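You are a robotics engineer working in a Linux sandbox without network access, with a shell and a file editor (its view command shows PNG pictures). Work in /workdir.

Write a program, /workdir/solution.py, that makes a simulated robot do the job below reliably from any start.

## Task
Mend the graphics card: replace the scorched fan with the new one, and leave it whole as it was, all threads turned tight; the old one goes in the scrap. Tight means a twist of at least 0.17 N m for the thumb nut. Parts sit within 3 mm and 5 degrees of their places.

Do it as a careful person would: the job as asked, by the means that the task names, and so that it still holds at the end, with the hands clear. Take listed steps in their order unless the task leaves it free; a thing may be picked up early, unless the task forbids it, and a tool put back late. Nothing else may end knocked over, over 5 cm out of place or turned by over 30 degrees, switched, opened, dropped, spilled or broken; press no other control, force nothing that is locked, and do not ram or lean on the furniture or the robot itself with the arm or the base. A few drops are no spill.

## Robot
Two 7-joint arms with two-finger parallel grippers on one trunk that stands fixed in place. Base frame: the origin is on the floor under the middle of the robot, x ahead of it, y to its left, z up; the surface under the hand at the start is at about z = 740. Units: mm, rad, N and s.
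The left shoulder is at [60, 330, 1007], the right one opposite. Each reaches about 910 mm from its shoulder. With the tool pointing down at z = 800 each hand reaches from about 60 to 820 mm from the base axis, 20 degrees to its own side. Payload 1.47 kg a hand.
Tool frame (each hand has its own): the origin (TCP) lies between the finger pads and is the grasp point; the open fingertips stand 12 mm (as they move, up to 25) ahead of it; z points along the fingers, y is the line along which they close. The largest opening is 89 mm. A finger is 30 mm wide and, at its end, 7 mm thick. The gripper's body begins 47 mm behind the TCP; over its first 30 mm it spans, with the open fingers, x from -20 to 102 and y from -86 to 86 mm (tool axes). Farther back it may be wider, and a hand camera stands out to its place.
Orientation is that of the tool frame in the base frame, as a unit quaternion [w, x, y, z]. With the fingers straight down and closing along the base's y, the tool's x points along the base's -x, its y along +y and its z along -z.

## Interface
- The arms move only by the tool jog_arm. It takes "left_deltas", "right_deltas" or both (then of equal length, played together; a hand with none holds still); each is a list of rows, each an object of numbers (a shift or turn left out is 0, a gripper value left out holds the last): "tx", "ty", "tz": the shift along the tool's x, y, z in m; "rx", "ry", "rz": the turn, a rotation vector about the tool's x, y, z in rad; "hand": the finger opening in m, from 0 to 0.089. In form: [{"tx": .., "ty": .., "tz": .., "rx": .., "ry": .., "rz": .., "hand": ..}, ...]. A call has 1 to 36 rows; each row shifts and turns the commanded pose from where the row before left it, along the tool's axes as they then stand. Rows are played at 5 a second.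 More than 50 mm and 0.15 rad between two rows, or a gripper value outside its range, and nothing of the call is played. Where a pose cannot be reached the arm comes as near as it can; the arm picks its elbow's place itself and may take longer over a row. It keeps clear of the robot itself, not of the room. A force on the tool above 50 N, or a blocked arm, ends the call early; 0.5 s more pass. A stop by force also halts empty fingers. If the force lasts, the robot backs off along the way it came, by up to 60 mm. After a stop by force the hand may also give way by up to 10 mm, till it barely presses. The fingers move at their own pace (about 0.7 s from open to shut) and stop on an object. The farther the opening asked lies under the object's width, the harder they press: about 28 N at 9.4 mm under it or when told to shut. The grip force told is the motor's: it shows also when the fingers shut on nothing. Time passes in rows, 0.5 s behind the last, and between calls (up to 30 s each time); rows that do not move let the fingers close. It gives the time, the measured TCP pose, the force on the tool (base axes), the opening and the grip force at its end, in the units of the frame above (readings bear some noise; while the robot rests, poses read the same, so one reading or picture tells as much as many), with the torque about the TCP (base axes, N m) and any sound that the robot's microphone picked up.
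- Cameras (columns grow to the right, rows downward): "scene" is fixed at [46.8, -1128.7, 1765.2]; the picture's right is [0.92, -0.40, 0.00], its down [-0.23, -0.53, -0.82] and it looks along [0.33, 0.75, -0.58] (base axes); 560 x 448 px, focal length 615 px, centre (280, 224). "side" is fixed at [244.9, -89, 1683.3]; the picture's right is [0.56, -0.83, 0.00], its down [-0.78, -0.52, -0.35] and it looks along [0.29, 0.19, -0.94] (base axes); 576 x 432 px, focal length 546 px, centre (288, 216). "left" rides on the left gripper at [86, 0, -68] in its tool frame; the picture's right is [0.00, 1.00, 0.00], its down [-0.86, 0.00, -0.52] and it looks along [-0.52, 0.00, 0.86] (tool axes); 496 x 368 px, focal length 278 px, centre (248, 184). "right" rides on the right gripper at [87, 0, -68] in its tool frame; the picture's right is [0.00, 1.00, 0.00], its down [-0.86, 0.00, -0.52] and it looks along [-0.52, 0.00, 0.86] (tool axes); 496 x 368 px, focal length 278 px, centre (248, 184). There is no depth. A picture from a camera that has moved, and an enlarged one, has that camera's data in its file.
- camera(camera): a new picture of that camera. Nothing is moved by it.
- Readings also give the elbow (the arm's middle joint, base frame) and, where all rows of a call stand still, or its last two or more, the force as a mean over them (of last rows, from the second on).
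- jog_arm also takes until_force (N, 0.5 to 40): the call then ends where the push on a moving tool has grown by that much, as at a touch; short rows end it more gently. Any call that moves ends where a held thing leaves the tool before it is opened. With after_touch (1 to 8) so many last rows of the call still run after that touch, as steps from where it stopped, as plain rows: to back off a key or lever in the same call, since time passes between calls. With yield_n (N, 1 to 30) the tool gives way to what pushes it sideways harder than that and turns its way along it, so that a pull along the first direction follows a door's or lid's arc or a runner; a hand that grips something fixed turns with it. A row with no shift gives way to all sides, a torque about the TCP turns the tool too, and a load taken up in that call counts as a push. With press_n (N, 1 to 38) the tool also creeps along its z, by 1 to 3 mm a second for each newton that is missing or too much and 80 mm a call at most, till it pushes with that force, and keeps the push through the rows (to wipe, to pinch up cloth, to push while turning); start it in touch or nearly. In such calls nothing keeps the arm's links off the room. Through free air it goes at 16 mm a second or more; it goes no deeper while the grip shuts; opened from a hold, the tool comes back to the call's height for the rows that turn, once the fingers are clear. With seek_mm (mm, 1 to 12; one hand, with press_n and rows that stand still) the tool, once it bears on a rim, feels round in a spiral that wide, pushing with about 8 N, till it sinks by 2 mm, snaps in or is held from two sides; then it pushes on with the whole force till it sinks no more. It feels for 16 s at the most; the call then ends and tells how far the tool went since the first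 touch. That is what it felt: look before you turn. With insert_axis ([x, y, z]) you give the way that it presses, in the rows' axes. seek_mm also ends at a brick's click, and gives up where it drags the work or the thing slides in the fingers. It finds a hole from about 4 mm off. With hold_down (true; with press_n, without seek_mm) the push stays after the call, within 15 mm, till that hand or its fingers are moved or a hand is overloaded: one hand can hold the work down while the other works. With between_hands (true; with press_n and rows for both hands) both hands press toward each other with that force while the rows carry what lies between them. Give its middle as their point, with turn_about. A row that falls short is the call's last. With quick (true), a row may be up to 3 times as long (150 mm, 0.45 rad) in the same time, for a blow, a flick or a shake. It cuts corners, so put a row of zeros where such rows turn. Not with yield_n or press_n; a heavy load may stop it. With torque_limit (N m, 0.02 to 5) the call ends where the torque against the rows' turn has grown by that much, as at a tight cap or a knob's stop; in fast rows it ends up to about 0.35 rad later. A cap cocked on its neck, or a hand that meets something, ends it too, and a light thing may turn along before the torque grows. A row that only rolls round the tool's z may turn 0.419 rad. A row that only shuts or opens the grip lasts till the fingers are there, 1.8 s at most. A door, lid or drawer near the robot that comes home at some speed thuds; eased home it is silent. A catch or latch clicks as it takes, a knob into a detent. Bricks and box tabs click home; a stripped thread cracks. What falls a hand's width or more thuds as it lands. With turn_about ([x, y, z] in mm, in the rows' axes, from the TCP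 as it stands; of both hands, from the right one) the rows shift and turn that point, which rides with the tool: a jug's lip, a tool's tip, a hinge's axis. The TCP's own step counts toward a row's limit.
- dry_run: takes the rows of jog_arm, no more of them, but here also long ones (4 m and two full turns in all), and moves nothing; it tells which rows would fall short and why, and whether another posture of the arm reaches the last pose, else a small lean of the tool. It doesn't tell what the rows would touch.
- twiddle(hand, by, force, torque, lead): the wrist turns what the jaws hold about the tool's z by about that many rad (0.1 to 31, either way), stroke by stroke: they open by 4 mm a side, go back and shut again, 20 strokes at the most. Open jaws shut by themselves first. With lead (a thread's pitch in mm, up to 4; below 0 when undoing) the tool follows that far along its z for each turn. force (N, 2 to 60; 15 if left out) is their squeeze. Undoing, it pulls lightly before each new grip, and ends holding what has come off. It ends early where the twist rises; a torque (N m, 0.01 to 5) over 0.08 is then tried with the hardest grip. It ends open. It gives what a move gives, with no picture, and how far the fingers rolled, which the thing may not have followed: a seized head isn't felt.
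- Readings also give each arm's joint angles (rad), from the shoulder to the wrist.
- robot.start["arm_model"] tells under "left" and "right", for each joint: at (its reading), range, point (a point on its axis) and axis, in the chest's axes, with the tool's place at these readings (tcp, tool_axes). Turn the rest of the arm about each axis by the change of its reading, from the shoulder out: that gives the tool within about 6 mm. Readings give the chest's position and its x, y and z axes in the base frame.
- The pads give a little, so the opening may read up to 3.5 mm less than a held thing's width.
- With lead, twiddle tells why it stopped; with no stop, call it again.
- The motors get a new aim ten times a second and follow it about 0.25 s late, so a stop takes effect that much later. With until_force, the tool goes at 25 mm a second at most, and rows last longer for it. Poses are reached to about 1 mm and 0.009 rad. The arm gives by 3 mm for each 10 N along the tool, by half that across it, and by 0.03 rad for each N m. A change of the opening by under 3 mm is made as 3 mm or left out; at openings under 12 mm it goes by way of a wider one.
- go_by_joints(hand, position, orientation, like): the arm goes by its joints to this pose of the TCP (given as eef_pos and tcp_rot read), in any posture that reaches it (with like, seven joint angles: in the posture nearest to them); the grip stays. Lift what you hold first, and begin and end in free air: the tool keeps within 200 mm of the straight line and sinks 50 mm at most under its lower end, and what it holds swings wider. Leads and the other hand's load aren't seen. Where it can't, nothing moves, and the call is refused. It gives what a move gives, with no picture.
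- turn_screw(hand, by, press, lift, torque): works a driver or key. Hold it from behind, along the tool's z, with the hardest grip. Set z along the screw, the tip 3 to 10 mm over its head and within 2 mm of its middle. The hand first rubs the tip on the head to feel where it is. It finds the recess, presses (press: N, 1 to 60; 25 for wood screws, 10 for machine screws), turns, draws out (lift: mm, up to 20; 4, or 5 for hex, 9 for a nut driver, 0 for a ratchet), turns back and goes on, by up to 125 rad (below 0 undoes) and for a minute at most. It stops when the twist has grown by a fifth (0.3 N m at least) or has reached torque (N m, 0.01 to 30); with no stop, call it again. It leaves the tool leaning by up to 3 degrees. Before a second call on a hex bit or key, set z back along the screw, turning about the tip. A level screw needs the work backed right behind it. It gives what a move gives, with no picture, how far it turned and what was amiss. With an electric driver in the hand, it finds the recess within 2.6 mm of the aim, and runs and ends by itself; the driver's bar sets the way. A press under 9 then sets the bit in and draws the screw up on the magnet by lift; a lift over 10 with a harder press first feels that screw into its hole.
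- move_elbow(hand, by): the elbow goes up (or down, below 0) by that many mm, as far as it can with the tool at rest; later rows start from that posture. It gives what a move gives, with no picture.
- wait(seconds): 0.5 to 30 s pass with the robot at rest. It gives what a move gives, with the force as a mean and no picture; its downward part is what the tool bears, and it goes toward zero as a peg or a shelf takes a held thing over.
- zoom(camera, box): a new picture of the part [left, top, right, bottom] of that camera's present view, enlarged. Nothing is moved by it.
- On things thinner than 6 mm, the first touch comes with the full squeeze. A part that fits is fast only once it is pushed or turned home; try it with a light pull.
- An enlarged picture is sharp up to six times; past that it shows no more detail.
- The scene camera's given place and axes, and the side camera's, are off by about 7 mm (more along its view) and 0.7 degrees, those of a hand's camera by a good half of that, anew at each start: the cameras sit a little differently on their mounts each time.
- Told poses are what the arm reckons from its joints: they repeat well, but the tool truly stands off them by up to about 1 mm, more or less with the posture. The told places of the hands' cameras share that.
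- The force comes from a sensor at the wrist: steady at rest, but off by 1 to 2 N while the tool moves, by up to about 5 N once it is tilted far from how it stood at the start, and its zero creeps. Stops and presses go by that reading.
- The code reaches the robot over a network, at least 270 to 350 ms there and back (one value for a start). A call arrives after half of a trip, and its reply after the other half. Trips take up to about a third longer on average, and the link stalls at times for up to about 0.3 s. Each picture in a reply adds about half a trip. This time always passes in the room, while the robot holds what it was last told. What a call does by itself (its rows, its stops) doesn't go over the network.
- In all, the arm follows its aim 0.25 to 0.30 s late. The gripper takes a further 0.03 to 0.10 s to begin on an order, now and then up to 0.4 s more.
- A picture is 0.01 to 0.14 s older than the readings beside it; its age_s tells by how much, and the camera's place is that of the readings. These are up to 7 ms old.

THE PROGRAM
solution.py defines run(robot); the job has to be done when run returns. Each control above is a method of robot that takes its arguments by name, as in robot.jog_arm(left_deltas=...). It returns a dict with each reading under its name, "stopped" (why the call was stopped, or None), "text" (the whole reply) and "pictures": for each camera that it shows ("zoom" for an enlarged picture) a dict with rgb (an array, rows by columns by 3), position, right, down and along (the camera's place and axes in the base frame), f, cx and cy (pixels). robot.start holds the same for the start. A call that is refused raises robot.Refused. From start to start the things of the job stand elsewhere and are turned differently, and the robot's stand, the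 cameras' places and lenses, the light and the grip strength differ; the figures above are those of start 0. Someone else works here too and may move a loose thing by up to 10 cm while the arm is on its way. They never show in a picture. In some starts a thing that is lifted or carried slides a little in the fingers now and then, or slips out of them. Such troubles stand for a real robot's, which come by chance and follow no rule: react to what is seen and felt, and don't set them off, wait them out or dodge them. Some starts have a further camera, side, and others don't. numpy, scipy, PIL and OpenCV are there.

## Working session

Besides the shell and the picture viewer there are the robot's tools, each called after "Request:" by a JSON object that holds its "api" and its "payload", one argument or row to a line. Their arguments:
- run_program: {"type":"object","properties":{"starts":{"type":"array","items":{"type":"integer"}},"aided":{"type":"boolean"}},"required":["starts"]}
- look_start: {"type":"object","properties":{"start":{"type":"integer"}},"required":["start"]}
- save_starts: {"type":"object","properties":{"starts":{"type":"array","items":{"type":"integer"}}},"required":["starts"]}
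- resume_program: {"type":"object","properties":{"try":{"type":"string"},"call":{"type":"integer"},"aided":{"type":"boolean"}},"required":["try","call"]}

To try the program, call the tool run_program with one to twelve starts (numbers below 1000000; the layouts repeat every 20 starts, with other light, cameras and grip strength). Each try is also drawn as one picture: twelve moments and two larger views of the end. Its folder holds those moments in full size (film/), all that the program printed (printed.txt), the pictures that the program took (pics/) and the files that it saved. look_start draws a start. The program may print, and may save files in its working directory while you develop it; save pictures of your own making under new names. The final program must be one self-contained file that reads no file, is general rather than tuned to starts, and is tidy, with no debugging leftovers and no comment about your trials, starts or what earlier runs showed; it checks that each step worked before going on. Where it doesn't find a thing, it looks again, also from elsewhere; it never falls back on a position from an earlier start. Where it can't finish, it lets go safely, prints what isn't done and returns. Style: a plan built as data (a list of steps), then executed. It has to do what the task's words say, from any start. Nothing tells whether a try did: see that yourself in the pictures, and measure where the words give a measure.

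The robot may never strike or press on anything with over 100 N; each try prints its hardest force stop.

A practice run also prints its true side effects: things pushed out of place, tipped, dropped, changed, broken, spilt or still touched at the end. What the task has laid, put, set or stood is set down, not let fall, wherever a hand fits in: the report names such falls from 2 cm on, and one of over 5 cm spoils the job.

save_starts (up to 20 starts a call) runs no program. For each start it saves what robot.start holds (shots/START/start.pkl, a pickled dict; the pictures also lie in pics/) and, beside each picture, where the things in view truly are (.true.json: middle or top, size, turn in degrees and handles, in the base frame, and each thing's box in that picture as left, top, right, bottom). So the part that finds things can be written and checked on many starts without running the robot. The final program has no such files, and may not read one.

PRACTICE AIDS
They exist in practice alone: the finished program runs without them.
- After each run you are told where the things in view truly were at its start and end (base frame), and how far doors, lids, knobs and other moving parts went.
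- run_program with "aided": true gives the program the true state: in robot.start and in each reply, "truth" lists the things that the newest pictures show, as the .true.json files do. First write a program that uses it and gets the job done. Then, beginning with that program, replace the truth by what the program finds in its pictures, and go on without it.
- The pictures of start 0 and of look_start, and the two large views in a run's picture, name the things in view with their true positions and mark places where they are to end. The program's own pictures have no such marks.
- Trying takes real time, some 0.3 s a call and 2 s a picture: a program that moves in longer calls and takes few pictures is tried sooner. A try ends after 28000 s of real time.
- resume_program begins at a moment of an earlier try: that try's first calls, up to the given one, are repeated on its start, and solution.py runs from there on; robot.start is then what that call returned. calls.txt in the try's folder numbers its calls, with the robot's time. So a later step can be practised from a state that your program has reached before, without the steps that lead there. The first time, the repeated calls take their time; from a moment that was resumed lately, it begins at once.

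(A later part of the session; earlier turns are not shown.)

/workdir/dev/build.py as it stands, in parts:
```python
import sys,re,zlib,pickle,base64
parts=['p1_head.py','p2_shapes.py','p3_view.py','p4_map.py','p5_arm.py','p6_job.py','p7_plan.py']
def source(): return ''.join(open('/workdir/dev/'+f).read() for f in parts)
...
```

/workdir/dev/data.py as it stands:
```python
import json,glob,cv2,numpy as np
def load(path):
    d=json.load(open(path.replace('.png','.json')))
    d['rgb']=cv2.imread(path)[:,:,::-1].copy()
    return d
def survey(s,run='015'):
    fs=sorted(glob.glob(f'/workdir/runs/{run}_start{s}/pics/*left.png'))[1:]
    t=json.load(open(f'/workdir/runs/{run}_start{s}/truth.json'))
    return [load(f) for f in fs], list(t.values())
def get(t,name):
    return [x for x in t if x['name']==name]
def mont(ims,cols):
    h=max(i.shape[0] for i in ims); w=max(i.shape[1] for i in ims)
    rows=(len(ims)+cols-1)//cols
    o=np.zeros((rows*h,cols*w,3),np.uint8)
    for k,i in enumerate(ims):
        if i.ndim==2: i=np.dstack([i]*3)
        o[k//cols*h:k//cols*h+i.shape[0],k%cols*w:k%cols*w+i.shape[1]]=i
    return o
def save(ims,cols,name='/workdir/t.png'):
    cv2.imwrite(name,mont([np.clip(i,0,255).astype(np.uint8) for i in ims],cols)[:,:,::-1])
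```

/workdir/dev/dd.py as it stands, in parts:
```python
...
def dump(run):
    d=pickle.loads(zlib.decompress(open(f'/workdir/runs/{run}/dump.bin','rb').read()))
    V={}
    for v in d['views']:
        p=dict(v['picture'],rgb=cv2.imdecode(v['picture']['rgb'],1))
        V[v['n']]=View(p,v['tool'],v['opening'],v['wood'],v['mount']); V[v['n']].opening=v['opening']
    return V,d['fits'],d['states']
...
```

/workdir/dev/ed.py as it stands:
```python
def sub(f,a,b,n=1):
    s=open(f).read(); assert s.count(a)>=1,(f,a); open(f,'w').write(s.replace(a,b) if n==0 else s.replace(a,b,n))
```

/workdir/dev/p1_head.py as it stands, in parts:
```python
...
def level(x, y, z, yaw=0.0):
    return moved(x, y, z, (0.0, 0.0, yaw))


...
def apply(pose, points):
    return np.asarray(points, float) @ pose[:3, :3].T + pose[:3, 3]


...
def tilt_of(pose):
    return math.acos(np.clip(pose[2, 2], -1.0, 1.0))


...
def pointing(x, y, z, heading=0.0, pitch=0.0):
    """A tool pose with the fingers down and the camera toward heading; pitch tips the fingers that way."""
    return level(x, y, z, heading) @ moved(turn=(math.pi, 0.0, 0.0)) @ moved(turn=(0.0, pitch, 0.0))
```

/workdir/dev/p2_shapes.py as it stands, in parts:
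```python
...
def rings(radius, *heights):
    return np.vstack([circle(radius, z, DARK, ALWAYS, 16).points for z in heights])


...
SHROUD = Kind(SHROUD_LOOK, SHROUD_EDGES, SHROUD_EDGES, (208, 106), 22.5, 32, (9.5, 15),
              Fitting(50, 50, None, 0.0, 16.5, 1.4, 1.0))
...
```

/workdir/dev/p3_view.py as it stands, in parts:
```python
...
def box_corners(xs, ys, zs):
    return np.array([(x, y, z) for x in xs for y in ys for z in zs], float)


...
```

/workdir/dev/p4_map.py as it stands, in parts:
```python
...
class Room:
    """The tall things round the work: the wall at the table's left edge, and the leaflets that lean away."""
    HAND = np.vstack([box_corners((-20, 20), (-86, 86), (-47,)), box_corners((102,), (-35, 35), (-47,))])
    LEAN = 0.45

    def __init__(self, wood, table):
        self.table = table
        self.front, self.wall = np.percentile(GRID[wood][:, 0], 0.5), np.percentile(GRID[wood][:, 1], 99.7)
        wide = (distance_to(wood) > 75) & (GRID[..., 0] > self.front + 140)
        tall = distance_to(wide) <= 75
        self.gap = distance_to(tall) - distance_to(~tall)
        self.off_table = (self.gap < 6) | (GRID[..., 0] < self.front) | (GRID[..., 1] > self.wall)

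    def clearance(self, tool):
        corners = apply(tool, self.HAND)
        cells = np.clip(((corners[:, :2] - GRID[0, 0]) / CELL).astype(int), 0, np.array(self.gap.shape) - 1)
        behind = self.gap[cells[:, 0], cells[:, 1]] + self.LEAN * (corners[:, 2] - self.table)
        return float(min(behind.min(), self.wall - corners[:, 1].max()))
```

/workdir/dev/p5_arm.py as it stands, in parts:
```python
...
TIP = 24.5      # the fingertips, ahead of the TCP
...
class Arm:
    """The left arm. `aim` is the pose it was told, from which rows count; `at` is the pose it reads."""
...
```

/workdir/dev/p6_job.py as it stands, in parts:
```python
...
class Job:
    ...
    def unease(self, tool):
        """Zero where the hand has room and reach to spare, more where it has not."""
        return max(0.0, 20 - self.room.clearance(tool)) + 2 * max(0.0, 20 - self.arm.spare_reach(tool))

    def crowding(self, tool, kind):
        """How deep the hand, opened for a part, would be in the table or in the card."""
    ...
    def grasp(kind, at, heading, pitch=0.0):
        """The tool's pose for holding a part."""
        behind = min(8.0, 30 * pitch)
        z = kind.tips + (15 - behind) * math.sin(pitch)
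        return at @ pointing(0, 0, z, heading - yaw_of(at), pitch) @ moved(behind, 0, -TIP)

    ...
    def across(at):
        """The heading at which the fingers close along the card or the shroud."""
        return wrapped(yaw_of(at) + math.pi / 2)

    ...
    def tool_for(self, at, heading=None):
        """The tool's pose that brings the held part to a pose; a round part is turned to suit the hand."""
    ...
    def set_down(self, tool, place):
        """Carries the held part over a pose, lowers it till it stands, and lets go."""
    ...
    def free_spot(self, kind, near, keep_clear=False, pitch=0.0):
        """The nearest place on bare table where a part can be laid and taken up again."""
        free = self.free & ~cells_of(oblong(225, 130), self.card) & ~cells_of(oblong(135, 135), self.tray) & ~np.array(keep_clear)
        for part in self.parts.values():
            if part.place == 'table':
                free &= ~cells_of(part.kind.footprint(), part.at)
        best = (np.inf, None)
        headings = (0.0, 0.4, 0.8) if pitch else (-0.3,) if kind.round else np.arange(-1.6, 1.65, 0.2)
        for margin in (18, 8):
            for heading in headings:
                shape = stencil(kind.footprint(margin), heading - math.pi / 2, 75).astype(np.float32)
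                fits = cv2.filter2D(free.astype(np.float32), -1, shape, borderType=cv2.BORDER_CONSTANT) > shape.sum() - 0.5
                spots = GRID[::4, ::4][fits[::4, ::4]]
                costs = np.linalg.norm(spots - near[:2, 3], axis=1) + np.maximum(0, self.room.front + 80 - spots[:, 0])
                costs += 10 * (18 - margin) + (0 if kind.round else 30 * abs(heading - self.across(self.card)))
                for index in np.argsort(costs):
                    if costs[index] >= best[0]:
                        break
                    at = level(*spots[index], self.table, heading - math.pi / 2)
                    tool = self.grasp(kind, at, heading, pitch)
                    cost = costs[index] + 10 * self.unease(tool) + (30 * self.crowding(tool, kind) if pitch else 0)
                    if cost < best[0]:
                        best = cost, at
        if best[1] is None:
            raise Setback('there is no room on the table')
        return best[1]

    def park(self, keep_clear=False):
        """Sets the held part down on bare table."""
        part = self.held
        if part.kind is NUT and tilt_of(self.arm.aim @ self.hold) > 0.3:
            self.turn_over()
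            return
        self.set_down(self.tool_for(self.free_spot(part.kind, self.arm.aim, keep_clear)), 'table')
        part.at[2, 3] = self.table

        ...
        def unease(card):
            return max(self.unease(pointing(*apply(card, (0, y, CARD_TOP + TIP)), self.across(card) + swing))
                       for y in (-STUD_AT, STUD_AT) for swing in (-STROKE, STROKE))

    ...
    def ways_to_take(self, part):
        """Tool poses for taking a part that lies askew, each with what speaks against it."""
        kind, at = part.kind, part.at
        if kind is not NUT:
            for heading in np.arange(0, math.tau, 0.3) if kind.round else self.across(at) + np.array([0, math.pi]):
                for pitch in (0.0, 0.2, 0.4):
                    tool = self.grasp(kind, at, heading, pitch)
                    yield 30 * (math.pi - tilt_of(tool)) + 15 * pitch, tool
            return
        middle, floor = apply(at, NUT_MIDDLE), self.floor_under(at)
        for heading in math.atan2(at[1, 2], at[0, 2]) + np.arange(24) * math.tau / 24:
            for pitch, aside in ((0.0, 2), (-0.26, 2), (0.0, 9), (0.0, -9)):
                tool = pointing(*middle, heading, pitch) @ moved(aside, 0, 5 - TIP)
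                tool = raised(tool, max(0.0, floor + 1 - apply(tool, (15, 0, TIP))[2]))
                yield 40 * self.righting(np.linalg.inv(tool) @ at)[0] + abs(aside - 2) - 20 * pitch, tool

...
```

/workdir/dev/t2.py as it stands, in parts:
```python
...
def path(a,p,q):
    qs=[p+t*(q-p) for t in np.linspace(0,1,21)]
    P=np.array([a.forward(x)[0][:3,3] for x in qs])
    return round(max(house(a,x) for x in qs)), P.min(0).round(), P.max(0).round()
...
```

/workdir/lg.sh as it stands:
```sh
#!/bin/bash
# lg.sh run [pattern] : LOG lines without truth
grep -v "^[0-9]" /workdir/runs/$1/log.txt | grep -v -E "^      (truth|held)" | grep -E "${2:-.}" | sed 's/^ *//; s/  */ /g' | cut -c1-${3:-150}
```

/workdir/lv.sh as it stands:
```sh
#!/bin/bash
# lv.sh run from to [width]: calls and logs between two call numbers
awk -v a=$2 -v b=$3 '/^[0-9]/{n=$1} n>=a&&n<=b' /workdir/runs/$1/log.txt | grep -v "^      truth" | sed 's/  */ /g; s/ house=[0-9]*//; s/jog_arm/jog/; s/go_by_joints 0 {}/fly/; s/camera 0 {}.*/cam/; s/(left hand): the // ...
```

Request:
{"api": "run_program", "payload": {
  "starts": [115,116,117,118,119],
  "aided": true
}}

```text
start 115: the program ran to its end; ended at 934 s after 393 calls; force stops 0; side effects: none; picture: runs/044_start115/film.png
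truly, at the start (base frame, mm): graphics card middle [562.0, 205.0, 769.0], turned -89.0 degrees; fan shroud middle [564.0, 204.0, 784.0], turned -89.0 degrees; fan middle [625.0, 404.0, 750.0], turned -174.0 degrees; fan middle [564.0, 157.0, 778.0], turned -89.0 degrees; thumb nut middle [522.0, 204.0, 794.0], turned -89.0 degrees; thumb nut middle [606.0, 205.0, 794.0], turned -89.0 degrees; scorched fan middle [563.0, 251.0, 778.0], turned -89.0 degrees; scrap top [717.0, 41.0, 744.0], turned 93.0 degrees; key switch middle [620.0, -115.0, 748.0], turned -90.0 degrees; keypad circuit board middle [530.0, -215.0, 763.0], turned -90.0 degrees; key switch middle [620.0, -165.0, 748.0], turned -90.0 degrees; key switch middle [670.0, -115.0, 748.0], turned -90.0 degrees; scrap tray middle [717.0, 41.0, 750.0], turned -87.0 degrees; key switch middle [670.0, -165.0, 748.0], turned -90.0 degrees; key switch middle [720.0, -115.0, 748.0], turned -90.0 degrees; key switch middle [720.0, -165.0, 748.0], turned -90.0 degrees
truly, at the end (base frame, mm): graphics card middle [559.0, 207.0, 769.0], turned -88.0 degrees; fan shroud middle [707.0, 236.0, 758.0], turned -90.0 degrees; fan middle [624.0, 403.0, 750.0], turned -174.0 degrees; fan middle [562.0, 160.0, 778.0], turned -88.0 degrees; thumb nut middle [526.0, 364.0, 748.0], turned 40.0 degrees; thumb nut middle [599.0, 52.0, 748.0], turned 1.0 degrees; scorched fan middle [559.0, 254.0, 778.0], turned -89.0 degrees; scrap top [717.0, 41.0, 744.0], turned 93.0 degrees; switch plate middle [530.0, -385.0, 756.0], turned -90.0 degrees; plate rest middle [530.0, -385.0, 747.0], turned -90.0 degrees; keypad circuit board middle [530.0, -215.0, 763.0], turned -90.0 degrees; key switch middle [620.0, -115.0, 748.0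], turned -90.0 degrees; key switch middle [620.0, -165.0, 748.0], turned -90.0 degrees; key switch middle [670.0, -115.0, 748.0], turned -90.0 degrees; scrap tray middle [717.0, 41.0, 750.0], turned -87.0 degrees; key switch middle [670.0, -165.0, 748.0], turned -90.0 degrees
While trying to drop: dropped.
While trying to drop: dropped.
While trying to drop: dropped.
While trying to drop: dropped.
While trying to drop: dropped.
Done: the new fan is in, both nuts are tight and the scorched fan is in the scrap.

start 116: the program ran to its end; ended at 494 s after 160 calls; force stops 0; side effects: none; picture: runs/044_start116/film.png
truly, at the start (base frame, mm): graphics card middle [433.0, 198.0, 769.0], turned -92.0 degrees; fan shroud middle [435.0, 197.0, 784.0], turned -92.0 degrees; fan middle [593.0, 220.0, 750.0], turned -111.0 degrees; fan middle [433.0, 150.0, 778.0], turned -92.0 degrees; thumb nut middle [393.0, 199.0, 794.0], turned -92.0 degrees; thumb nut middle [477.0, 196.0, 794.0], turned -92.0 degrees; scorched fan middle [437.0, 244.0, 778.0], turned -92.0 degrees; scrap top [622.0, 59.0, 744.0], turned 142.0 degrees; key switch middle [520.0, -115.0, 748.0], turned -90.0 degrees; scrap tray middle [622.0, 59.0, 750.0], turned -38.0 degrees; key switch middle [570.0, -115.0, 748.0], turned -90.0 degrees; key switch middle [520.0, -165.0, 748.0], turned -90.0 degrees; key switch middle [620.0, -115.0, 748.0], turned -90.0 degrees; key switch middle [570.0, -165.0, 748.0], turned -90.0 degrees; keypad circuit board middle [430.0, -215.0, 763.0], turned -90.0 degrees; key switch middle [620.0, -165.0, 748.0], turned -90.0 degrees
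truly, at the end (base frame, mm): graphics card middle [431.0, 200.0, 769.0], turned -93.0 degrees; fan shroud middle [400.0, 240.0, 784.0], turned -97.0 degrees; fan middle [593.0, 220.0, 750.0], turned -111.0 degrees; fan middle [429.0, 153.0, 780.0], turned -95.0 degrees; thumb nut middle [543.0, 149.0, 748.0], turned 4.0 degrees; thumb nut middle [478.0, 38.0, 748.0], turned -7.0 degrees; scorched fan middle [435.0, 246.0, 779.0], turned -94.0 degrees; scrap top [622.0, 59.0, 744.0], turned 142.0 degrees; switch plate middle [430.0, -385.0, 756.0], turned -90.0 degrees; plate rest middle [430.0, -385.0, 747.0], turned -90.0 degrees; keypad circuit board middle [430.0, -215.0, 763.0], turned -90.0 degrees; macro pad case middle [573.0, -300.0, 750.0], turned -90.0 degrees; key switch middle [520.0, -165.0, 748.0], turned -90.0 degrees; scrap tray middle [622.0, 59.0, 750.0], turned -38.0 degrees; key switch middle [570.0, -165.0, 748.0], turned -90.0 degrees; key switch middle [520.0, -115.0, 748.0], turned -90.0 degrees
While trying to drop: dropped.
While trying to drop: go_by_joints was refused: it found no way there; nothing moved.
While trying to drop: go_by_joints was refused: it found no way there; nothing moved.
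While trying to drop: go_by_joints was refused: it found no way there; nothing moved.
While trying to drop: go_by_joints was refused: it found no way there; nothing moved.
While trying to drop: go_by_joints was refused: it found no way there; nothing moved.
Not done: drop; drop; drop; drop; drop.

start 117: the program ran to its end; ended at 585 s after 208 calls; force stops 0; side effects: none; picture: runs/044_start117/film.png
truly, at the start (base frame, mm): graphics card middle [536.0, 179.0, 769.0], turned -80.0 degrees; fan shroud middle [538.0, 179.0, 784.0], turned -80.0 degrees; fan middle [493.0, 417.0, 750.0], turned -125.0 degrees; fan middle [547.0, 133.0, 778.0], turned -80.0 degrees; thumb nut middle [497.0, 171.0, 794.0], turned -80.0 degrees; thumb nut middle [579.0, 187.0, 794.0], turned -80.0 degrees; scorched fan middle [529.0, 225.0, 778.0], turned -80.0 degrees; scrap top [498.0, -48.0, 744.0], turned 100.0 degrees; scrap tray middle [498.0, -48.0, 750.0], turned -80.0 degrees; key switch middle [520.0, -165.0, 748.0], turned -90.0 degrees; key switch middle [520.0, -215.0, 748.0], turned -90.0 degrees; key switch middle [570.0, -165.0, 748.0], turned -90.0 degrees; keypad circuit board middle [430.0, -265.0, 763.0], turned -90.0 degrees; key switch middle [570.0, -215.0, 748.0], turned -90.0 degrees; key switch middle [620.0, -165.0, 748.0], turned -90.0 degrees; key switch middle [620.0, -215.0, 748.0], turned -90.0 degrees
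truly, at the end (base frame, mm): graphics card middle [532.0, 181.0, 769.0], turned -78.0 degrees; fan shroud middle [685.0, 408.0, 758.0], turned -179.0 degrees; fan middle [493.0, 417.0, 750.0], turned -125.0 degrees; fan middle [543.0, 135.0, 778.0], turned -79.0 degrees; thumb nut middle [430.0, 165.0, 748.0], turned 3.0 degrees; thumb nut middle [598.0, 37.0, 748.0], turned -1.0 degrees; scorched fan middle [524.0, 227.0, 778.0], turned -80.0 degrees; scrap top [498.0, -48.0, 744.0], turned 100.0 degrees; leaflet middle [851.0, 156.0, 873.0], turned -100.0 degrees; keypad circuit board middle [430.0, -265.0, 763.0], turned -90.0 degrees; switch plate middle [430.0, -435.0, 756.0], turned -90.0 degrees; plate rest middle [430.0, -435.0, 747.0], turned -90.0 degrees; key switch middle [520.0, -215.0, 748.0], turned -90.0 degrees; macro pad case middle [573.0, -350.0, 750.0], turned -90.0 degrees; key switch middle [520.0, -165.0, 748.0], turned -90.0 degrees; key switch middle [570.0, -215.0, 748.0], turned -90.0 degrees
While trying to drop: dropped.
While trying to drop: dropped.
While trying to drop: the arm was stopped: stopped (left hand): the arm was blocked (hand on something outside); the commanded pose is now the measured one.
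While trying to drop: the arm was stopped: stopped (left hand): the arm was blocked; the commanded pose is now the measured one.
While trying to drop: the arm was stopped: stopped (left hand): the arm was blocked; the commanded pose is now the measured one.
While trying to drop: the arm was stopped: stopped (left hand): the arm was blocked (hand on something outside); the commanded pose is now the measured one.
While trying to drop: the arm was stopped: stopped (left hand): the arm was blocked (hand on something outside); the commanded pose is now the measured one.
While letting go: the arm did not get there: stopped in row 4 (left hand): the arm was blocked; the commanded pose is now the measured one.
Not done: drop; drop; drop; drop.

start 118: the program ran to its end; ended at 660 s after 253 calls; force stops 0; side effects: none; picture: runs/044_start118/film.png
truly, at the start (base frame, mm): graphics card middle [574.0, 117.0, 769.0], turned -103.0 degrees; fan shroud middle [576.0, 116.0, 784.0], turned -103.0 degrees; fan middle [687.0, 374.0, 750.0], turned 114.0 degrees; fan middle [566.0, 70.0, 778.0], turned -103.0 degrees; thumb nut middle [535.0, 125.0, 794.0], turned -103.0 degrees; thumb nut middle [617.0, 107.0, 794.0], turned -103.0 degrees; scorched fan middle [587.0, 162.0, 778.0], turned -103.0 degrees; scrap top [689.0, -123.0, 744.0], turned 90.0 degrees; key switch middle [570.0, -215.0, 748.0], turned -90.0 degrees; key switch middle [620.0, -215.0, 748.0], turned -90.0 degrees; scrap tray middle [689.0, -123.0, 750.0], turned -90.0 degrees; key switch middle [570.0, -265.0, 748.0], turned -90.0 degrees; keypad circuit board middle [480.0, -315.0, 763.0], turned -90.0 degrees; key switch middle [670.0, -215.0, 748.0], turned -90.0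 degrees; board rest middle [480.0, -315.0, 747.0], turned -90.0 degrees; key switch middle [620.0, -265.0, 748.0], turned -90.0 degrees
truly, at the end (base frame, mm): graphics card middle [572.0, 120.0, 769.0], turned -102.0 degrees; fan shroud middle [527.0, 102.0, 781.0], turned -87.0 degrees; fan middle [687.0, 374.0, 750.0], turned 114.0 degrees; fan middle [564.0, 73.0, 778.0], turned -102.0 degrees; thumb nut middle [458.0, 151.0, 748.0], turned 30.0 degrees; thumb nut middle [663.0, 260.0, 748.0], turned 30.0 degrees; scorched fan middle [583.0, 165.0, 778.0], turned -102.0 degrees; scrap top [689.0, -123.0, 744.0], turned 90.0 degrees; keypad circuit board middle [480.0, -315.0, 763.0], turned -90.0 degrees; board rest middle [480.0, -315.0, 747.0], turned -90.0 degrees; switch plate middle [480.0, -485.0, 756.0], turned -90.0 degrees; plate rest middle [480.0, -485.0, 747.0], turned -90.0 degrees; key switch middle [570.0, -265.0, 748.0], turned -90.0 degrees; key switch middle [570.0, -215.0, 748.0], turned -90.0 degrees; key switch middle [620.0, -265.0, 748.0], turned -90.0 degrees; macro pad case middle [623.0, -400.0, 750.0], turned -90.0 degrees
While trying to drop: dropped.
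While trying to drop: dropped.
While trying to drop: dropped.
While trying to drop: go_by_joints was refused: it found no way there; nothing moved.
While trying to drop: go_by_joints was refused: it found no way there; nothing moved.
While trying to drop: go_by_joints was refused: it found no way there; nothing moved.
While trying to drop: go_by_joints was refused: it found no way there; nothing moved.
While trying to drop: go_by_joints was refused: it found no way there; nothing moved.
Not done: drop; drop; drop.

start 119: the program ran to its end; ended at 777 s after 314 calls; force stops 0; side effects: none; picture: runs/044_start119/film.png
truly, at the start (base frame, mm): graphics card middle [591.0, 185.0, 769.0], turned -131.0 degrees; fan shroud middle [592.0, 183.0, 784.0], turned -131.0 degrees; fan middle [714.0, 385.0, 750.0], turned -84.0 degrees; fan middle [561.0, 147.0, 778.0], turned -131.0 degrees; thumb nut middle [561.0, 210.0, 794.0], turned -131.0 degrees; thumb nut middle [624.0, 155.0, 794.0], turned -131.0 degrees; scorched fan middle [623.0, 218.0, 778.0], turned -131.0 degrees; scrap top [660.0, -47.0, 744.0], turned 70.0 degrees; scrap tray middle [660.0, -47.0, 750.0], turned -110.0 degrees; key switch middle [620.0, -215.0, 748.0], turned -90.0 degrees; key switch middle [670.0, -215.0, 748.0], turned -90.0 degrees; key switch middle [620.0, -265.0, 748.0], turned -90.0 degrees; keypad circuit board middle [530.0, -315.0, 763.0], turned -90.0 degrees; key switch middle [670.0, -265.0, 748.0], turned -90.0 degrees; key switch middle [720.0, -215.0, 748.0], turned -90.0 degrees; key switch middle [720.0, -265.0, 748.0], turned -90.0 degrees
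truly, at the end (base frame, mm): graphics card middle [591.0, 187.0, 769.0], turned -131.0 degrees; fan shroud middle [554.0, 263.0, 779.0], turned -141.0 degrees; fan middle [714.0, 385.0, 750.0], turned -84.0 degrees; fan middle [561.0, 150.0, 778.0], turned -130.0 degrees; thumb nut middle [529.0, 274.0, 748.0], turned 18.0 degrees; thumb nut middle [536.0, 28.0, 748.0], turned -3.0 degrees; scorched fan middle [623.0, 221.0, 778.0], turned -131.0 degrees; scrap top [660.0, -47.0, 744.0], turned 70.0 degrees; keypad circuit board middle [530.0, -315.0, 763.0], turned -90.0 degrees; switch plate middle [530.0, -485.0, 756.0], turned -90.0 degrees; plate rest middle [530.0, -485.0, 747.0], turned -90.0 degrees; key switch middle [620.0, -265.0, 748.0], turned -90.0 degrees; key switch middle [620.0, -215.0, 748.0], turned -90.0 degrees; key switch middle [670.0, -265.0, 748.0], turned -90.0 degrees; macro pad case middle [672.0, -400.0, 750.0], turned -90.0 degrees; key switch middle [670.0, -215.0, 748.0], turned -90.0 degrees
While trying to drop: dropped.
While trying to drop: dropped.
While trying to drop: dropped.
While trying to drop: the arm was stopped: stopped (left hand): the held thing left the tool; the commanded pose is now the measured one.
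While trying to drop: dropped.
While trying to drop: go_by_joints was refused: it found no way there; nothing moved.
While trying to drop: go_by_joints was refused: it found no way there; nothing moved.
While trying to drop: go_by_joints was refused: it found no way there; nothing moved.
While trying to drop: go_by_joints was refused: it found no way there; nothing moved.
While trying to drop: go_by_joints was refused: it found no way there; nothing moved.
Not done: drop; drop.
```

```bash
cd /workdir; for s in 116 117 118 119; do echo == $s; ./lg.sh 044_start$s "DROP|RECOV|SETBACK|take up|inspect shr|find|seat|set down shr" 170 | sed -n '/DROP/,$p' | grep -v "SETBACK dropped" | sed 's/ [0-9]*s\]/]/; s/shroud //; s/\. / /g; s/\.\]/]/g; s/\.0\b//g' | cut -c1-140 | head -19; done
```

```text
== 116
[130] DROP from [ -1 -50 76] to [400, 240, 784] 22 [-39 -36 44]
[139] inspect [404 238 756] [406.3 236.2 760.6] 24.5 0.91 flat 0.1 109 askew [407 237.3 767.9] 22 0.89 299
[139] take up [390 243 812] [174 22] 0 0
[145] SETBACK go_by_joints was refused: it found no way there; nothing moved
[146] SETBACK go_by_joints was refused: it found no way there; nothing moved
[147] SETBACK go_by_joints was refused: it found no way there; nothing moved
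[148] SETBACK go_by_joints was refused: it found no way there; nothing moved
[149] SETBACK go_by_joints was refused: it found no way there; nothing moved
== 117
[130] DROP from [ -0 -50 76] to [527, 196, 800] 2 [-16 -4 60]
[140] inspect [528 196 772] [524.8 196 774.7] 0.6 0.81 flat 0.07 57 askew [527 196.1 781.7] 2.5 0.85 242
[140] take up [526 198 829] [-167 3] 0 0
[149] set down [656 276] True 1.89
[160] inspect [656 276 740] [656 276.2 738.6] 6.6 0.98 flat 0.83 366 askew [656.8 276.7 739.9] 0.2 0.95 382
[168] RECOVERED table [657 277 740] [656, 275, 758] 0 [-58 143 18]
[179] DROP from [-19 15 73] to [596, 235, 777] 22 [-34 75 36]
[188] inspect [594 234 756] [586.9 234.2 757.2] 18.9 0.81 flat 0 71 askew [590.2 234.4 760.4] 21.4 0.91 243
[188] take up [606 239 809] [14 2] 0 0
[195] SETBACK the arm was stopped: stopped (left hand): the arm was blocked (hand on something outside); the commanded pose is now the measu
[197] SETBACK the arm was stopped: stopped (left hand): the arm was blocked; the commanded pose is now the measured one
[199] SETBACK the arm was stopped: stopped (left hand): the arm was blocked; the commanded pose is now the measured one
[201] SETBACK the arm was stopped: stopped (left hand): the arm was blocked (hand on something outside); the commanded pose is now the measu
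[203] SETBACK the arm was stopped: stopped (left hand): the arm was blocked (hand on something outside); the commanded pose is now the measu
== 118
[130] DROP from [ -1 -50 76] to [553, 123, 799] 4 [ -1 -21 59]
[140] inspect [552 124 772] [550.3 124.1 772.7] 3.7 0.85 flat 0.05 57 askew [551.6 123.9 780.8] 3.4 0.89 257
[140] take up [554 123 828] [169 3] 0 0
[148] set down [712 100] True 0.01
[157] inspect [712 100 740] [711.8 100 737.3] 6.2 0.98 flat 0.95 390 askew [712.9 100.2 739.6] 0.1 0.95 391
[165] RECOVERED table [713 100 740] [713, 100, 758] 0 [ -2 141 18]
[176] DROP from [-1 45 71] to [683, 105, 776] 21 [ -2 110 36]
[185] inspect [680 108 756] [673.8 106.6 752.6] 18.9 0.74 flat 0 30 askew [677 107.3 758.7] 21.2 0.94 257
[185] take up [693 104 807] [-12 2] 0 0
[195] set down [ 510 -107] True -0.38
[204] inspect [ 512 -108 740] [ 511.6 -107.5 737.5] 5.9 0.98 flat 0.95 391 askew [ 512.4 -107.9 739.8] 0.3 0.95 392
[212] RECOVERED table [ 512 -108 740] [512, -108, 758] 0 [239 -22 18]
[223] DROP from [ 0 -50 75] to [528, 102, 781] 29 [ 29 -42 41]
[232] inspect [532 102 756] [538.6 103.5 761.6] 28 0.9 flat 0.08 52 askew [536.7 102.7 765.1] 29.2 0.91 329
[232] take up [514 102 811] [-177 6] 0 9.2
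[238] SETBACK go_by_joints was refused: it found no way there; nothing moved
[239] SETBACK go_by_joints was refused: it found no way there; nothing moved
[240] SETBACK go_by_joints was refused: it found no way there; nothing moved
[241] SETBACK go_by_joints was refused: it found no way there; nothing moved
== 119
[132] DROP from [ 0 -0 50] to [592, 185, 784] 0 [-1 -0 44]
[141] inspect [592 184 756] [591.4 183.2 761.4] 4.7 0.88 flat 0.08 71 askew [592 184.6 766.1] 0.1 0.92 312
[143] seat [0.03 0.09 0.26] 0.15
[151] RECOVERED card [592 185 766] [592, 185, 784] 0 [-1 -1 44]
[162] set down [744 148] True -0.3
[175] DROP from [-15 -8 74] to [657, 175, 781] 29 [-35 56 41]
[184] inspect [588 218 772] [588.5 202.3 751.7] 16.2 0.57 flat 0.01 11 askew [593.4 216.1 771.6] 12.8 0.04 22
[190] find [660 178 740] 0.84
[196] inspect [656 178 756] [649.6 181.7 761.5] 25 0.92 flat 0.32 123 askew [650.4 179.8 764.9] 28.9 0.93 341
[196] take up [669 167 810] [-33 6] 0 0.6
[206] set down [743 149] True 0.16
[215] inspect [744 148 740] [744 147.7 735.3] 6.4 0.93 flat 0.94 341 askew [744.9 148.1 739.7] 0.2 0.94 341
[223] RECOVERED table [745 148 740] [744, 148, 758] 0 [-72 137 18]
[236] DROP from [ 1 0 51] to [594, 185, 794] 9 [ 1 1 54]
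[239] SETBACK the arm was stopped: stopped (left hand): the held thing left the tool; the commanded pose is now the measured one
[248] inspect [596 194 772] [594.3 194.9 774 ] 6.9 0.85 flat 0.01 52 askew [596.1 195.5 781.9] 2.4 0.9 292
[248] take up [597 197 829] [-47 2] 0 0
[256] set down [560 404] True 0.13
[265] inspect [560 404 740] [562.6 406.1 735.5] 6.2 0.83 flat 0.93 284 askew [560.6 404.3 739.7] 0.3 0.93 284
```

```bash
cd /workdir; ./lv.sh 044_start116 139 147 150; echo; ./lv.sh 044_start117 188 199 190; ./lg.sh 044_start119 "take up|DROP" | tail -2; grep -n "^19[3-5] " runs/044_start117/log.txt | cut -c1-260; sed -n '195p' runs/044_start117/calls.txt | cut -c1-400; grep -c . runs/044_start117/calls.txt
```

```text
139 451.6 cam
 [139 452s] inspect guess shroud [404. 238. 756.] 0.96 40
 [139 452s] inspect shroud [404. 238. 756.] [406.3 236.2 760.6] 24.5 0.91 flat 0.1 109 askew [407. 237.3 767.9] 22.0 0.89 299
 [139 452s] take up [390. 243. 812.] [174. 22.] 0 0.0
140 457.3 jog 2 {} p=[316.3, 148.2, 907.3] h=-0.1 w=37.9 f=[0.1, 0.3, -0.2] 
141 461.4 fly p=[374.5, 249.3, 852.8] h=174.2 w=37.9 f=[0.1, 0.4, 0.0] 
142 465.3 jog 15 {'uf': 3} p=[390.4, 243.3, 811.4] h=174.1 w=37.9 f=[-0.1, 0.1, 0.1] 
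143 466.8 jog 2 {} p=[390.4, 243.4, 811.5] h=174.1 w=12.8 f=[-0.1, -0.2, 0.2] 
 [143 467s] hold shroud [-1.000e-02 -3.800e-01 4.702e+01] 12.8
144 470.0 jog 12 {'uf': 6} p=[390.4, 243.1, 841.4] h=174.1 w=12.8 f=[0.1, 0.1, -0.8] 
 held shroud off [0.9 0.7 0.2] tilt 22 yaw 88
145 472.1 jog 4 {} p=[389.8, 243.0, 878.7] h=174.1 w=12.8 f=[0.1, 0.1, -0.8] 
 held shroud off [1.3 0.7 0.3] tilt 22 yaw 88
 [145 472s] SETBACK go_by_joints was refused: it found no way there; nothing moved
146 473.6 jog 1 {} p=[389.8, 242.9, 878.4] h=174.1 w=12.8 f=[0.0, 0.3, -0.9] 
 held shroud off [ 1.2 0.8 -0. ] tilt 22 yaw 88
 [146 474s] SETBACK go_by_joints was refused: it found no way there; nothing moved
147 475.4 jog 1 {} p=[389.8, 242.9, 878.4] h=174.1 w=12.8 f=[0.3, 0.2, -1.0] 
 held shroud off [ 1.2 0.8 -0. ] tilt 22 yaw 88
 [147 475s] SETBACK go_by_joints was refused: it found no way there; nothing moved

188 538.7 cam
 [188 539s] inspect guess shroud [594. 234. 756.] 0.86 59
 [188 539s] inspect shroud [594. 234. 756.] [586.9 234.2 757.2] 18.9 0.81 flat 0.0 71 askew [590.2 234.4 760.4] 21.4 0.91 243
 [188 539s] take up [606. 239. 809.] [14. 2.] 0 0.0
189 544.4 jog 2 {} p=[441.9, 151.2, 890.3] h=-0.2 w=38.1 f=[0.9, -0.3, -0.6] 
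190 547.2 fly p=[605.2, 239.6, 853.6] h=14.3 w=38.1 f=[1.2, -0.5, -0.5] 
191 551.1 jog 15 {'uf': 3} p=[605.8, 239.9, 808.7] h=14.3 w=38.1 f=[1.1, -0.4, -0.4] 
192 552.8 jog 2 {} p=[605.8, 239.9, 808.8] h=14.3 w=12.8 f=[0.8, -0.2, -0.2] 
 [192 553s] hold shroud [-17.8 0.4 47.91] 12.8
193 556.2 jog 13 {'uf': 6} p=[606.1, 239.7, 838.8] h=14.3 w=12.8 f=[1.0, -0.3, -1.2] 
 held shroud off [-0.8 -0. 0.2] tilt 22 yaw -90
194 558.3 jog 4 {} p=[606.1, 239.5, 876.8] h=14.3 w=12.8 f=[1.1, -0.2, -1.2] 
 held shroud off [-0.7 -0.3 0.2] tilt 22 yaw -90
195 561.6 fly p=[666.4, 425.9, 875.8] h=-76.4 w=12.8 f=[1.1, -0.3, -1.3] stopped arm was blocked (hand on something outside); the commanded pose i the left wrist leant on something, up to 68
 held shroud off [1.1 0.1 0.1] tilt 3 yaw -91
 [195 562s] SETBACK the arm was stopped: stopped arm was blocked (hand on something outside); the commanded pose is now the measured one
196 562.6 jog 1 {} p=[666.7, 426.1, 875.9] h=-76.2 w=12.8 f=[1.2, -0.2, -1.3] the left wrist leant on something, up to 4 N
 held shroud off [1.1 0.5 0.2] tilt 3 yaw -90
197 564.4 fly p=[670.0, 422.8, 875.5] h=-79.7 w=12.8 f=[0.9, -0.5, -1.2] stopped arm was blocked; the commanded pose is now the measured one the left wrist leant on something, up to 31 N
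 held shroud off [ 1.8 -0. 0. ] tilt 2 yaw -90
 [197 564s] SETBACK the arm was stopped: stopped arm was blocked; the commanded pose is now the measured one
198 565.4 jog 1 {} p=[669.9, 422.9, 875.5] h=-79.7 w=12.8 f=[0.9, -0.3, -1.2] the left wrist leant on something, up to 6 N
 held shroud off [ 1. -0.3 -0.3] tilt 2 yaw -90
199 567.1 fly p=[681.1, 412.2, 875.2] h=-88.1 w=12.8 f=[1.7, -0.4, -1.4] stopped arm was blocked; the commanded pose is now the measured one the left wrist leant on something, up to 53 N
 held shroud off [1.6 0.3 0.8] tilt 1 yaw -90
 [199 567s] SETBACK the arm was stopped: stopped arm was blocked; the commanded pose is now the measured one
[284 721s] DROP shroud from [ 0. -50. 76.] to [554.0, 263.0, 779.0] 27 [-31. -81. 39.]
[293 733s] take up [546. 273. 809.] [129. 4.] 0 0.0
325:193 556.2 jog_arm 13 {'until_force': 6} p=[606.1, 239.7, 838.8] h=14.3 w=12.8 f=[1.0, -0.3, -1.2] house=321  
327:194 558.3 jog_arm 4 {} p=[606.1, 239.5, 876.8] h=14.3 w=12.8 f=[1.1, -0.2, -1.2] house=328  
329:195 561.6 go_by_joints 0 {} p=[666.4, 425.9, 875.8] h=-76.4 w=12.8 f=[1.1, -0.3, -1.3] house=426 stopped (left hand): the arm was blocked (hand on something outside); the commanded pose i the left wrist leant on something, up to 68 N
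195 561.6 s go_by_joints
208
```

View /workdir/runs/044_start117/film.png

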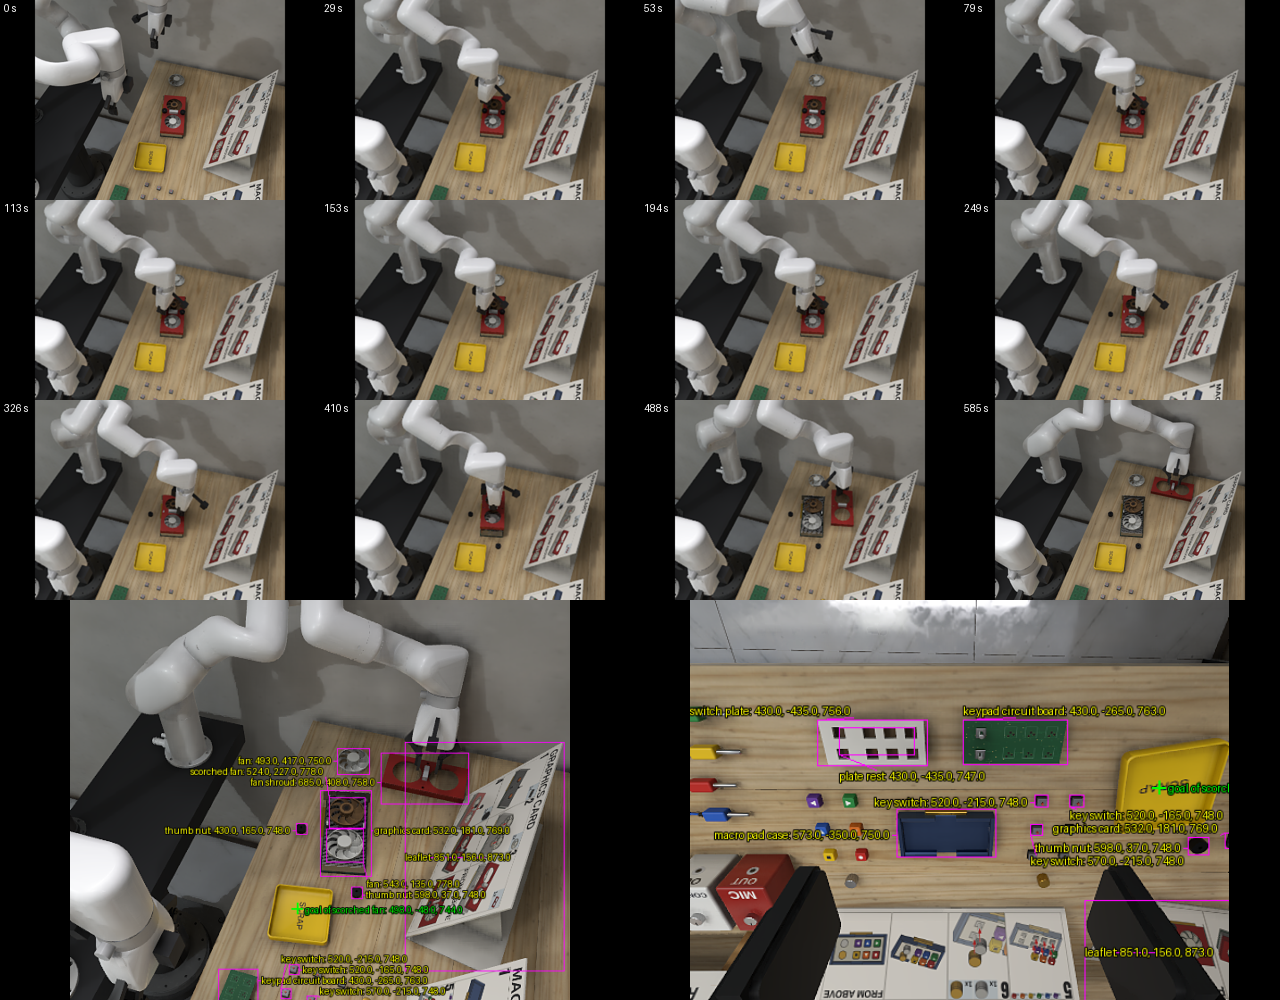

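```bash
cd /workdir/dev; python3 - <<'EOF'
from dd import *
V,F,S=dump('044_start117')
d=pickle.loads(S[max(S)][1]); print('wall',d['room']['wall'],'front',d['room']['front'])
import glob
st=pickle.load(open(glob.glob('/workdir/shots/*/start.pkl')[0],'rb'))
class R: start=st
a=Arm(R); print(a.hand_length,a.reach,a.model['range'])
m=a.model
T=np.eye(4);T[:3,:3]=m['tool_axes'].T;T[:3,3]=m['tcp']
print(apply(np.linalg.inv(T),m['point'][4:]))
t=pointing(666.4,425.9,875.8,math.radians(-76.4),0.33)
print(apply(t,(0,0,-a.hand_length)))
t=pointing(681.1,412.2,875.8,math.radians(-88),0.37)
print(apply(t,(0,0,-a.hand_length)))
EOF
```

```text
wall 540.0 front 348.0
246.80528 724.8224518891739 [[-3.05  3.05]
 [-2.02  2.06]
 [-3.05  3.05]
 [-0.05  3.16]
 [-3.05  3.05]
 [-1.66  3.11]
 [-3.05  3.05]]
[[  73.17   20.46 -246.81]
 [  73.17   20.46 -246.81]
 [  -0.01    0.01 -149.8 ]]
[ 647.59  503.63 1109.29]
[ 677.99  501.39 1105.9 ]
```

```bash
cd /workdir/dev; python3 - <<'EOF'
from ed import sub
sub('p4_map.py', """    HAND = np.vstack([box_corners((-20, 20), (-86, 86), (-47,)), box_corners((102,), (-35, 35), (-47,))])
""", """    HAND = np.vstack([box_corners((-20, 20), (-86, 86), (-47,)), box_corners((102,), (-35, 35), (-47,)),
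                      rings(55, -290)])
""")
sub('p6_job.py', """        behind = min(8.0, 30 * pitch)
        z = kind.tips + (15 - behind) * math.sin(pitch)
""", """        behind = np.clip(30 * pitch, -8.0, 8.0)
        z = kind.tips + (15 - abs(behind)) * math.sin(abs(pitch))
""")
sub('p6_job.py', """        headings = (0.0, 0.4, 0.8) if pitch else (-0.3,) if kind.round else np.arange(-1.6, 1.65, 0.2)
""", """        headings = np.arange(-1.6, 1.65, 0.2) if not kind.round else (0.0, 0.4, 0.8) if pitch > 0.1 else (-0.3,)
""")
sub('p6_job.py', """                    cost = costs[index] + 10 * self.unease(tool) + (30 * self.crowding(tool, kind) if pitch else 0)
""", """                    cost = costs[index] + 10 * self.unease(tool) + 30 * self.crowding(tool, kind)
""")
sub('p6_job.py', """        self.set_down(self.tool_for(self.free_spot(part.kind, self.arm.aim, keep_clear)), 'table')
""", """        spot = self.free_spot(part.kind, self.arm.aim, keep_clear, pitch=math.asin(self.hold[0, 2]))
        self.set_down(self.tool_for(spot), 'table')
""")
sub('p6_job.py', """            for heading in np.arange(0, math.tau, 0.3) if kind.round else self.across(at) + np.array([0, math.pi]):
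                for pitch in (0.0, 0.2, 0.4):
                    tool = self.grasp(kind, at, heading, pitch)
                    yield 30 * (math.pi - tilt_of(tool)) + 15 * pitch, tool
""", """            for heading in np.arange(0, math.tau, 0.3) if kind.round else [self.across(at)]:
                for pitch in (0.0, 0.2, 0.4) if kind.round else (0.0, 0.2, 0.4, -0.2, -0.4):
                    tool = self.grasp(kind, at, heading, pitch)
                    yield 20 * (math.pi - tilt_of(tool)) + (10 if kind.round else 45) * abs(pitch), tool
""")
EOF
python3 - <<'EOF'
import os,sys; os.chdir('/workdir/dev'); sys.path.insert(0,'.')
from dd import *
at=level(500,100,740,-1.5)
for p in (0.3,-0.3):
    t=Job.grasp(SHROUD,at,Job.across(at),p); h=np.linalg.inv(t)@at
    print(math.asin(h[0,2]), apply(t,[(-15,0,TIP),(0,0,TIP),(15,0,TIP)]))
EOF
python3 build.py gym2 7 'shroud' 6
```

```text
0.3000000000000001 [[493.33  99.53 762.5 ]
 [507.62 100.54 766.93]
 [521.92 101.55 771.37]]
-0.3000000000000001 [[478.08  98.45 771.37]
 [492.38  99.46 766.93]
 [506.67 100.47 762.5 ]]
built 1658 lines
```

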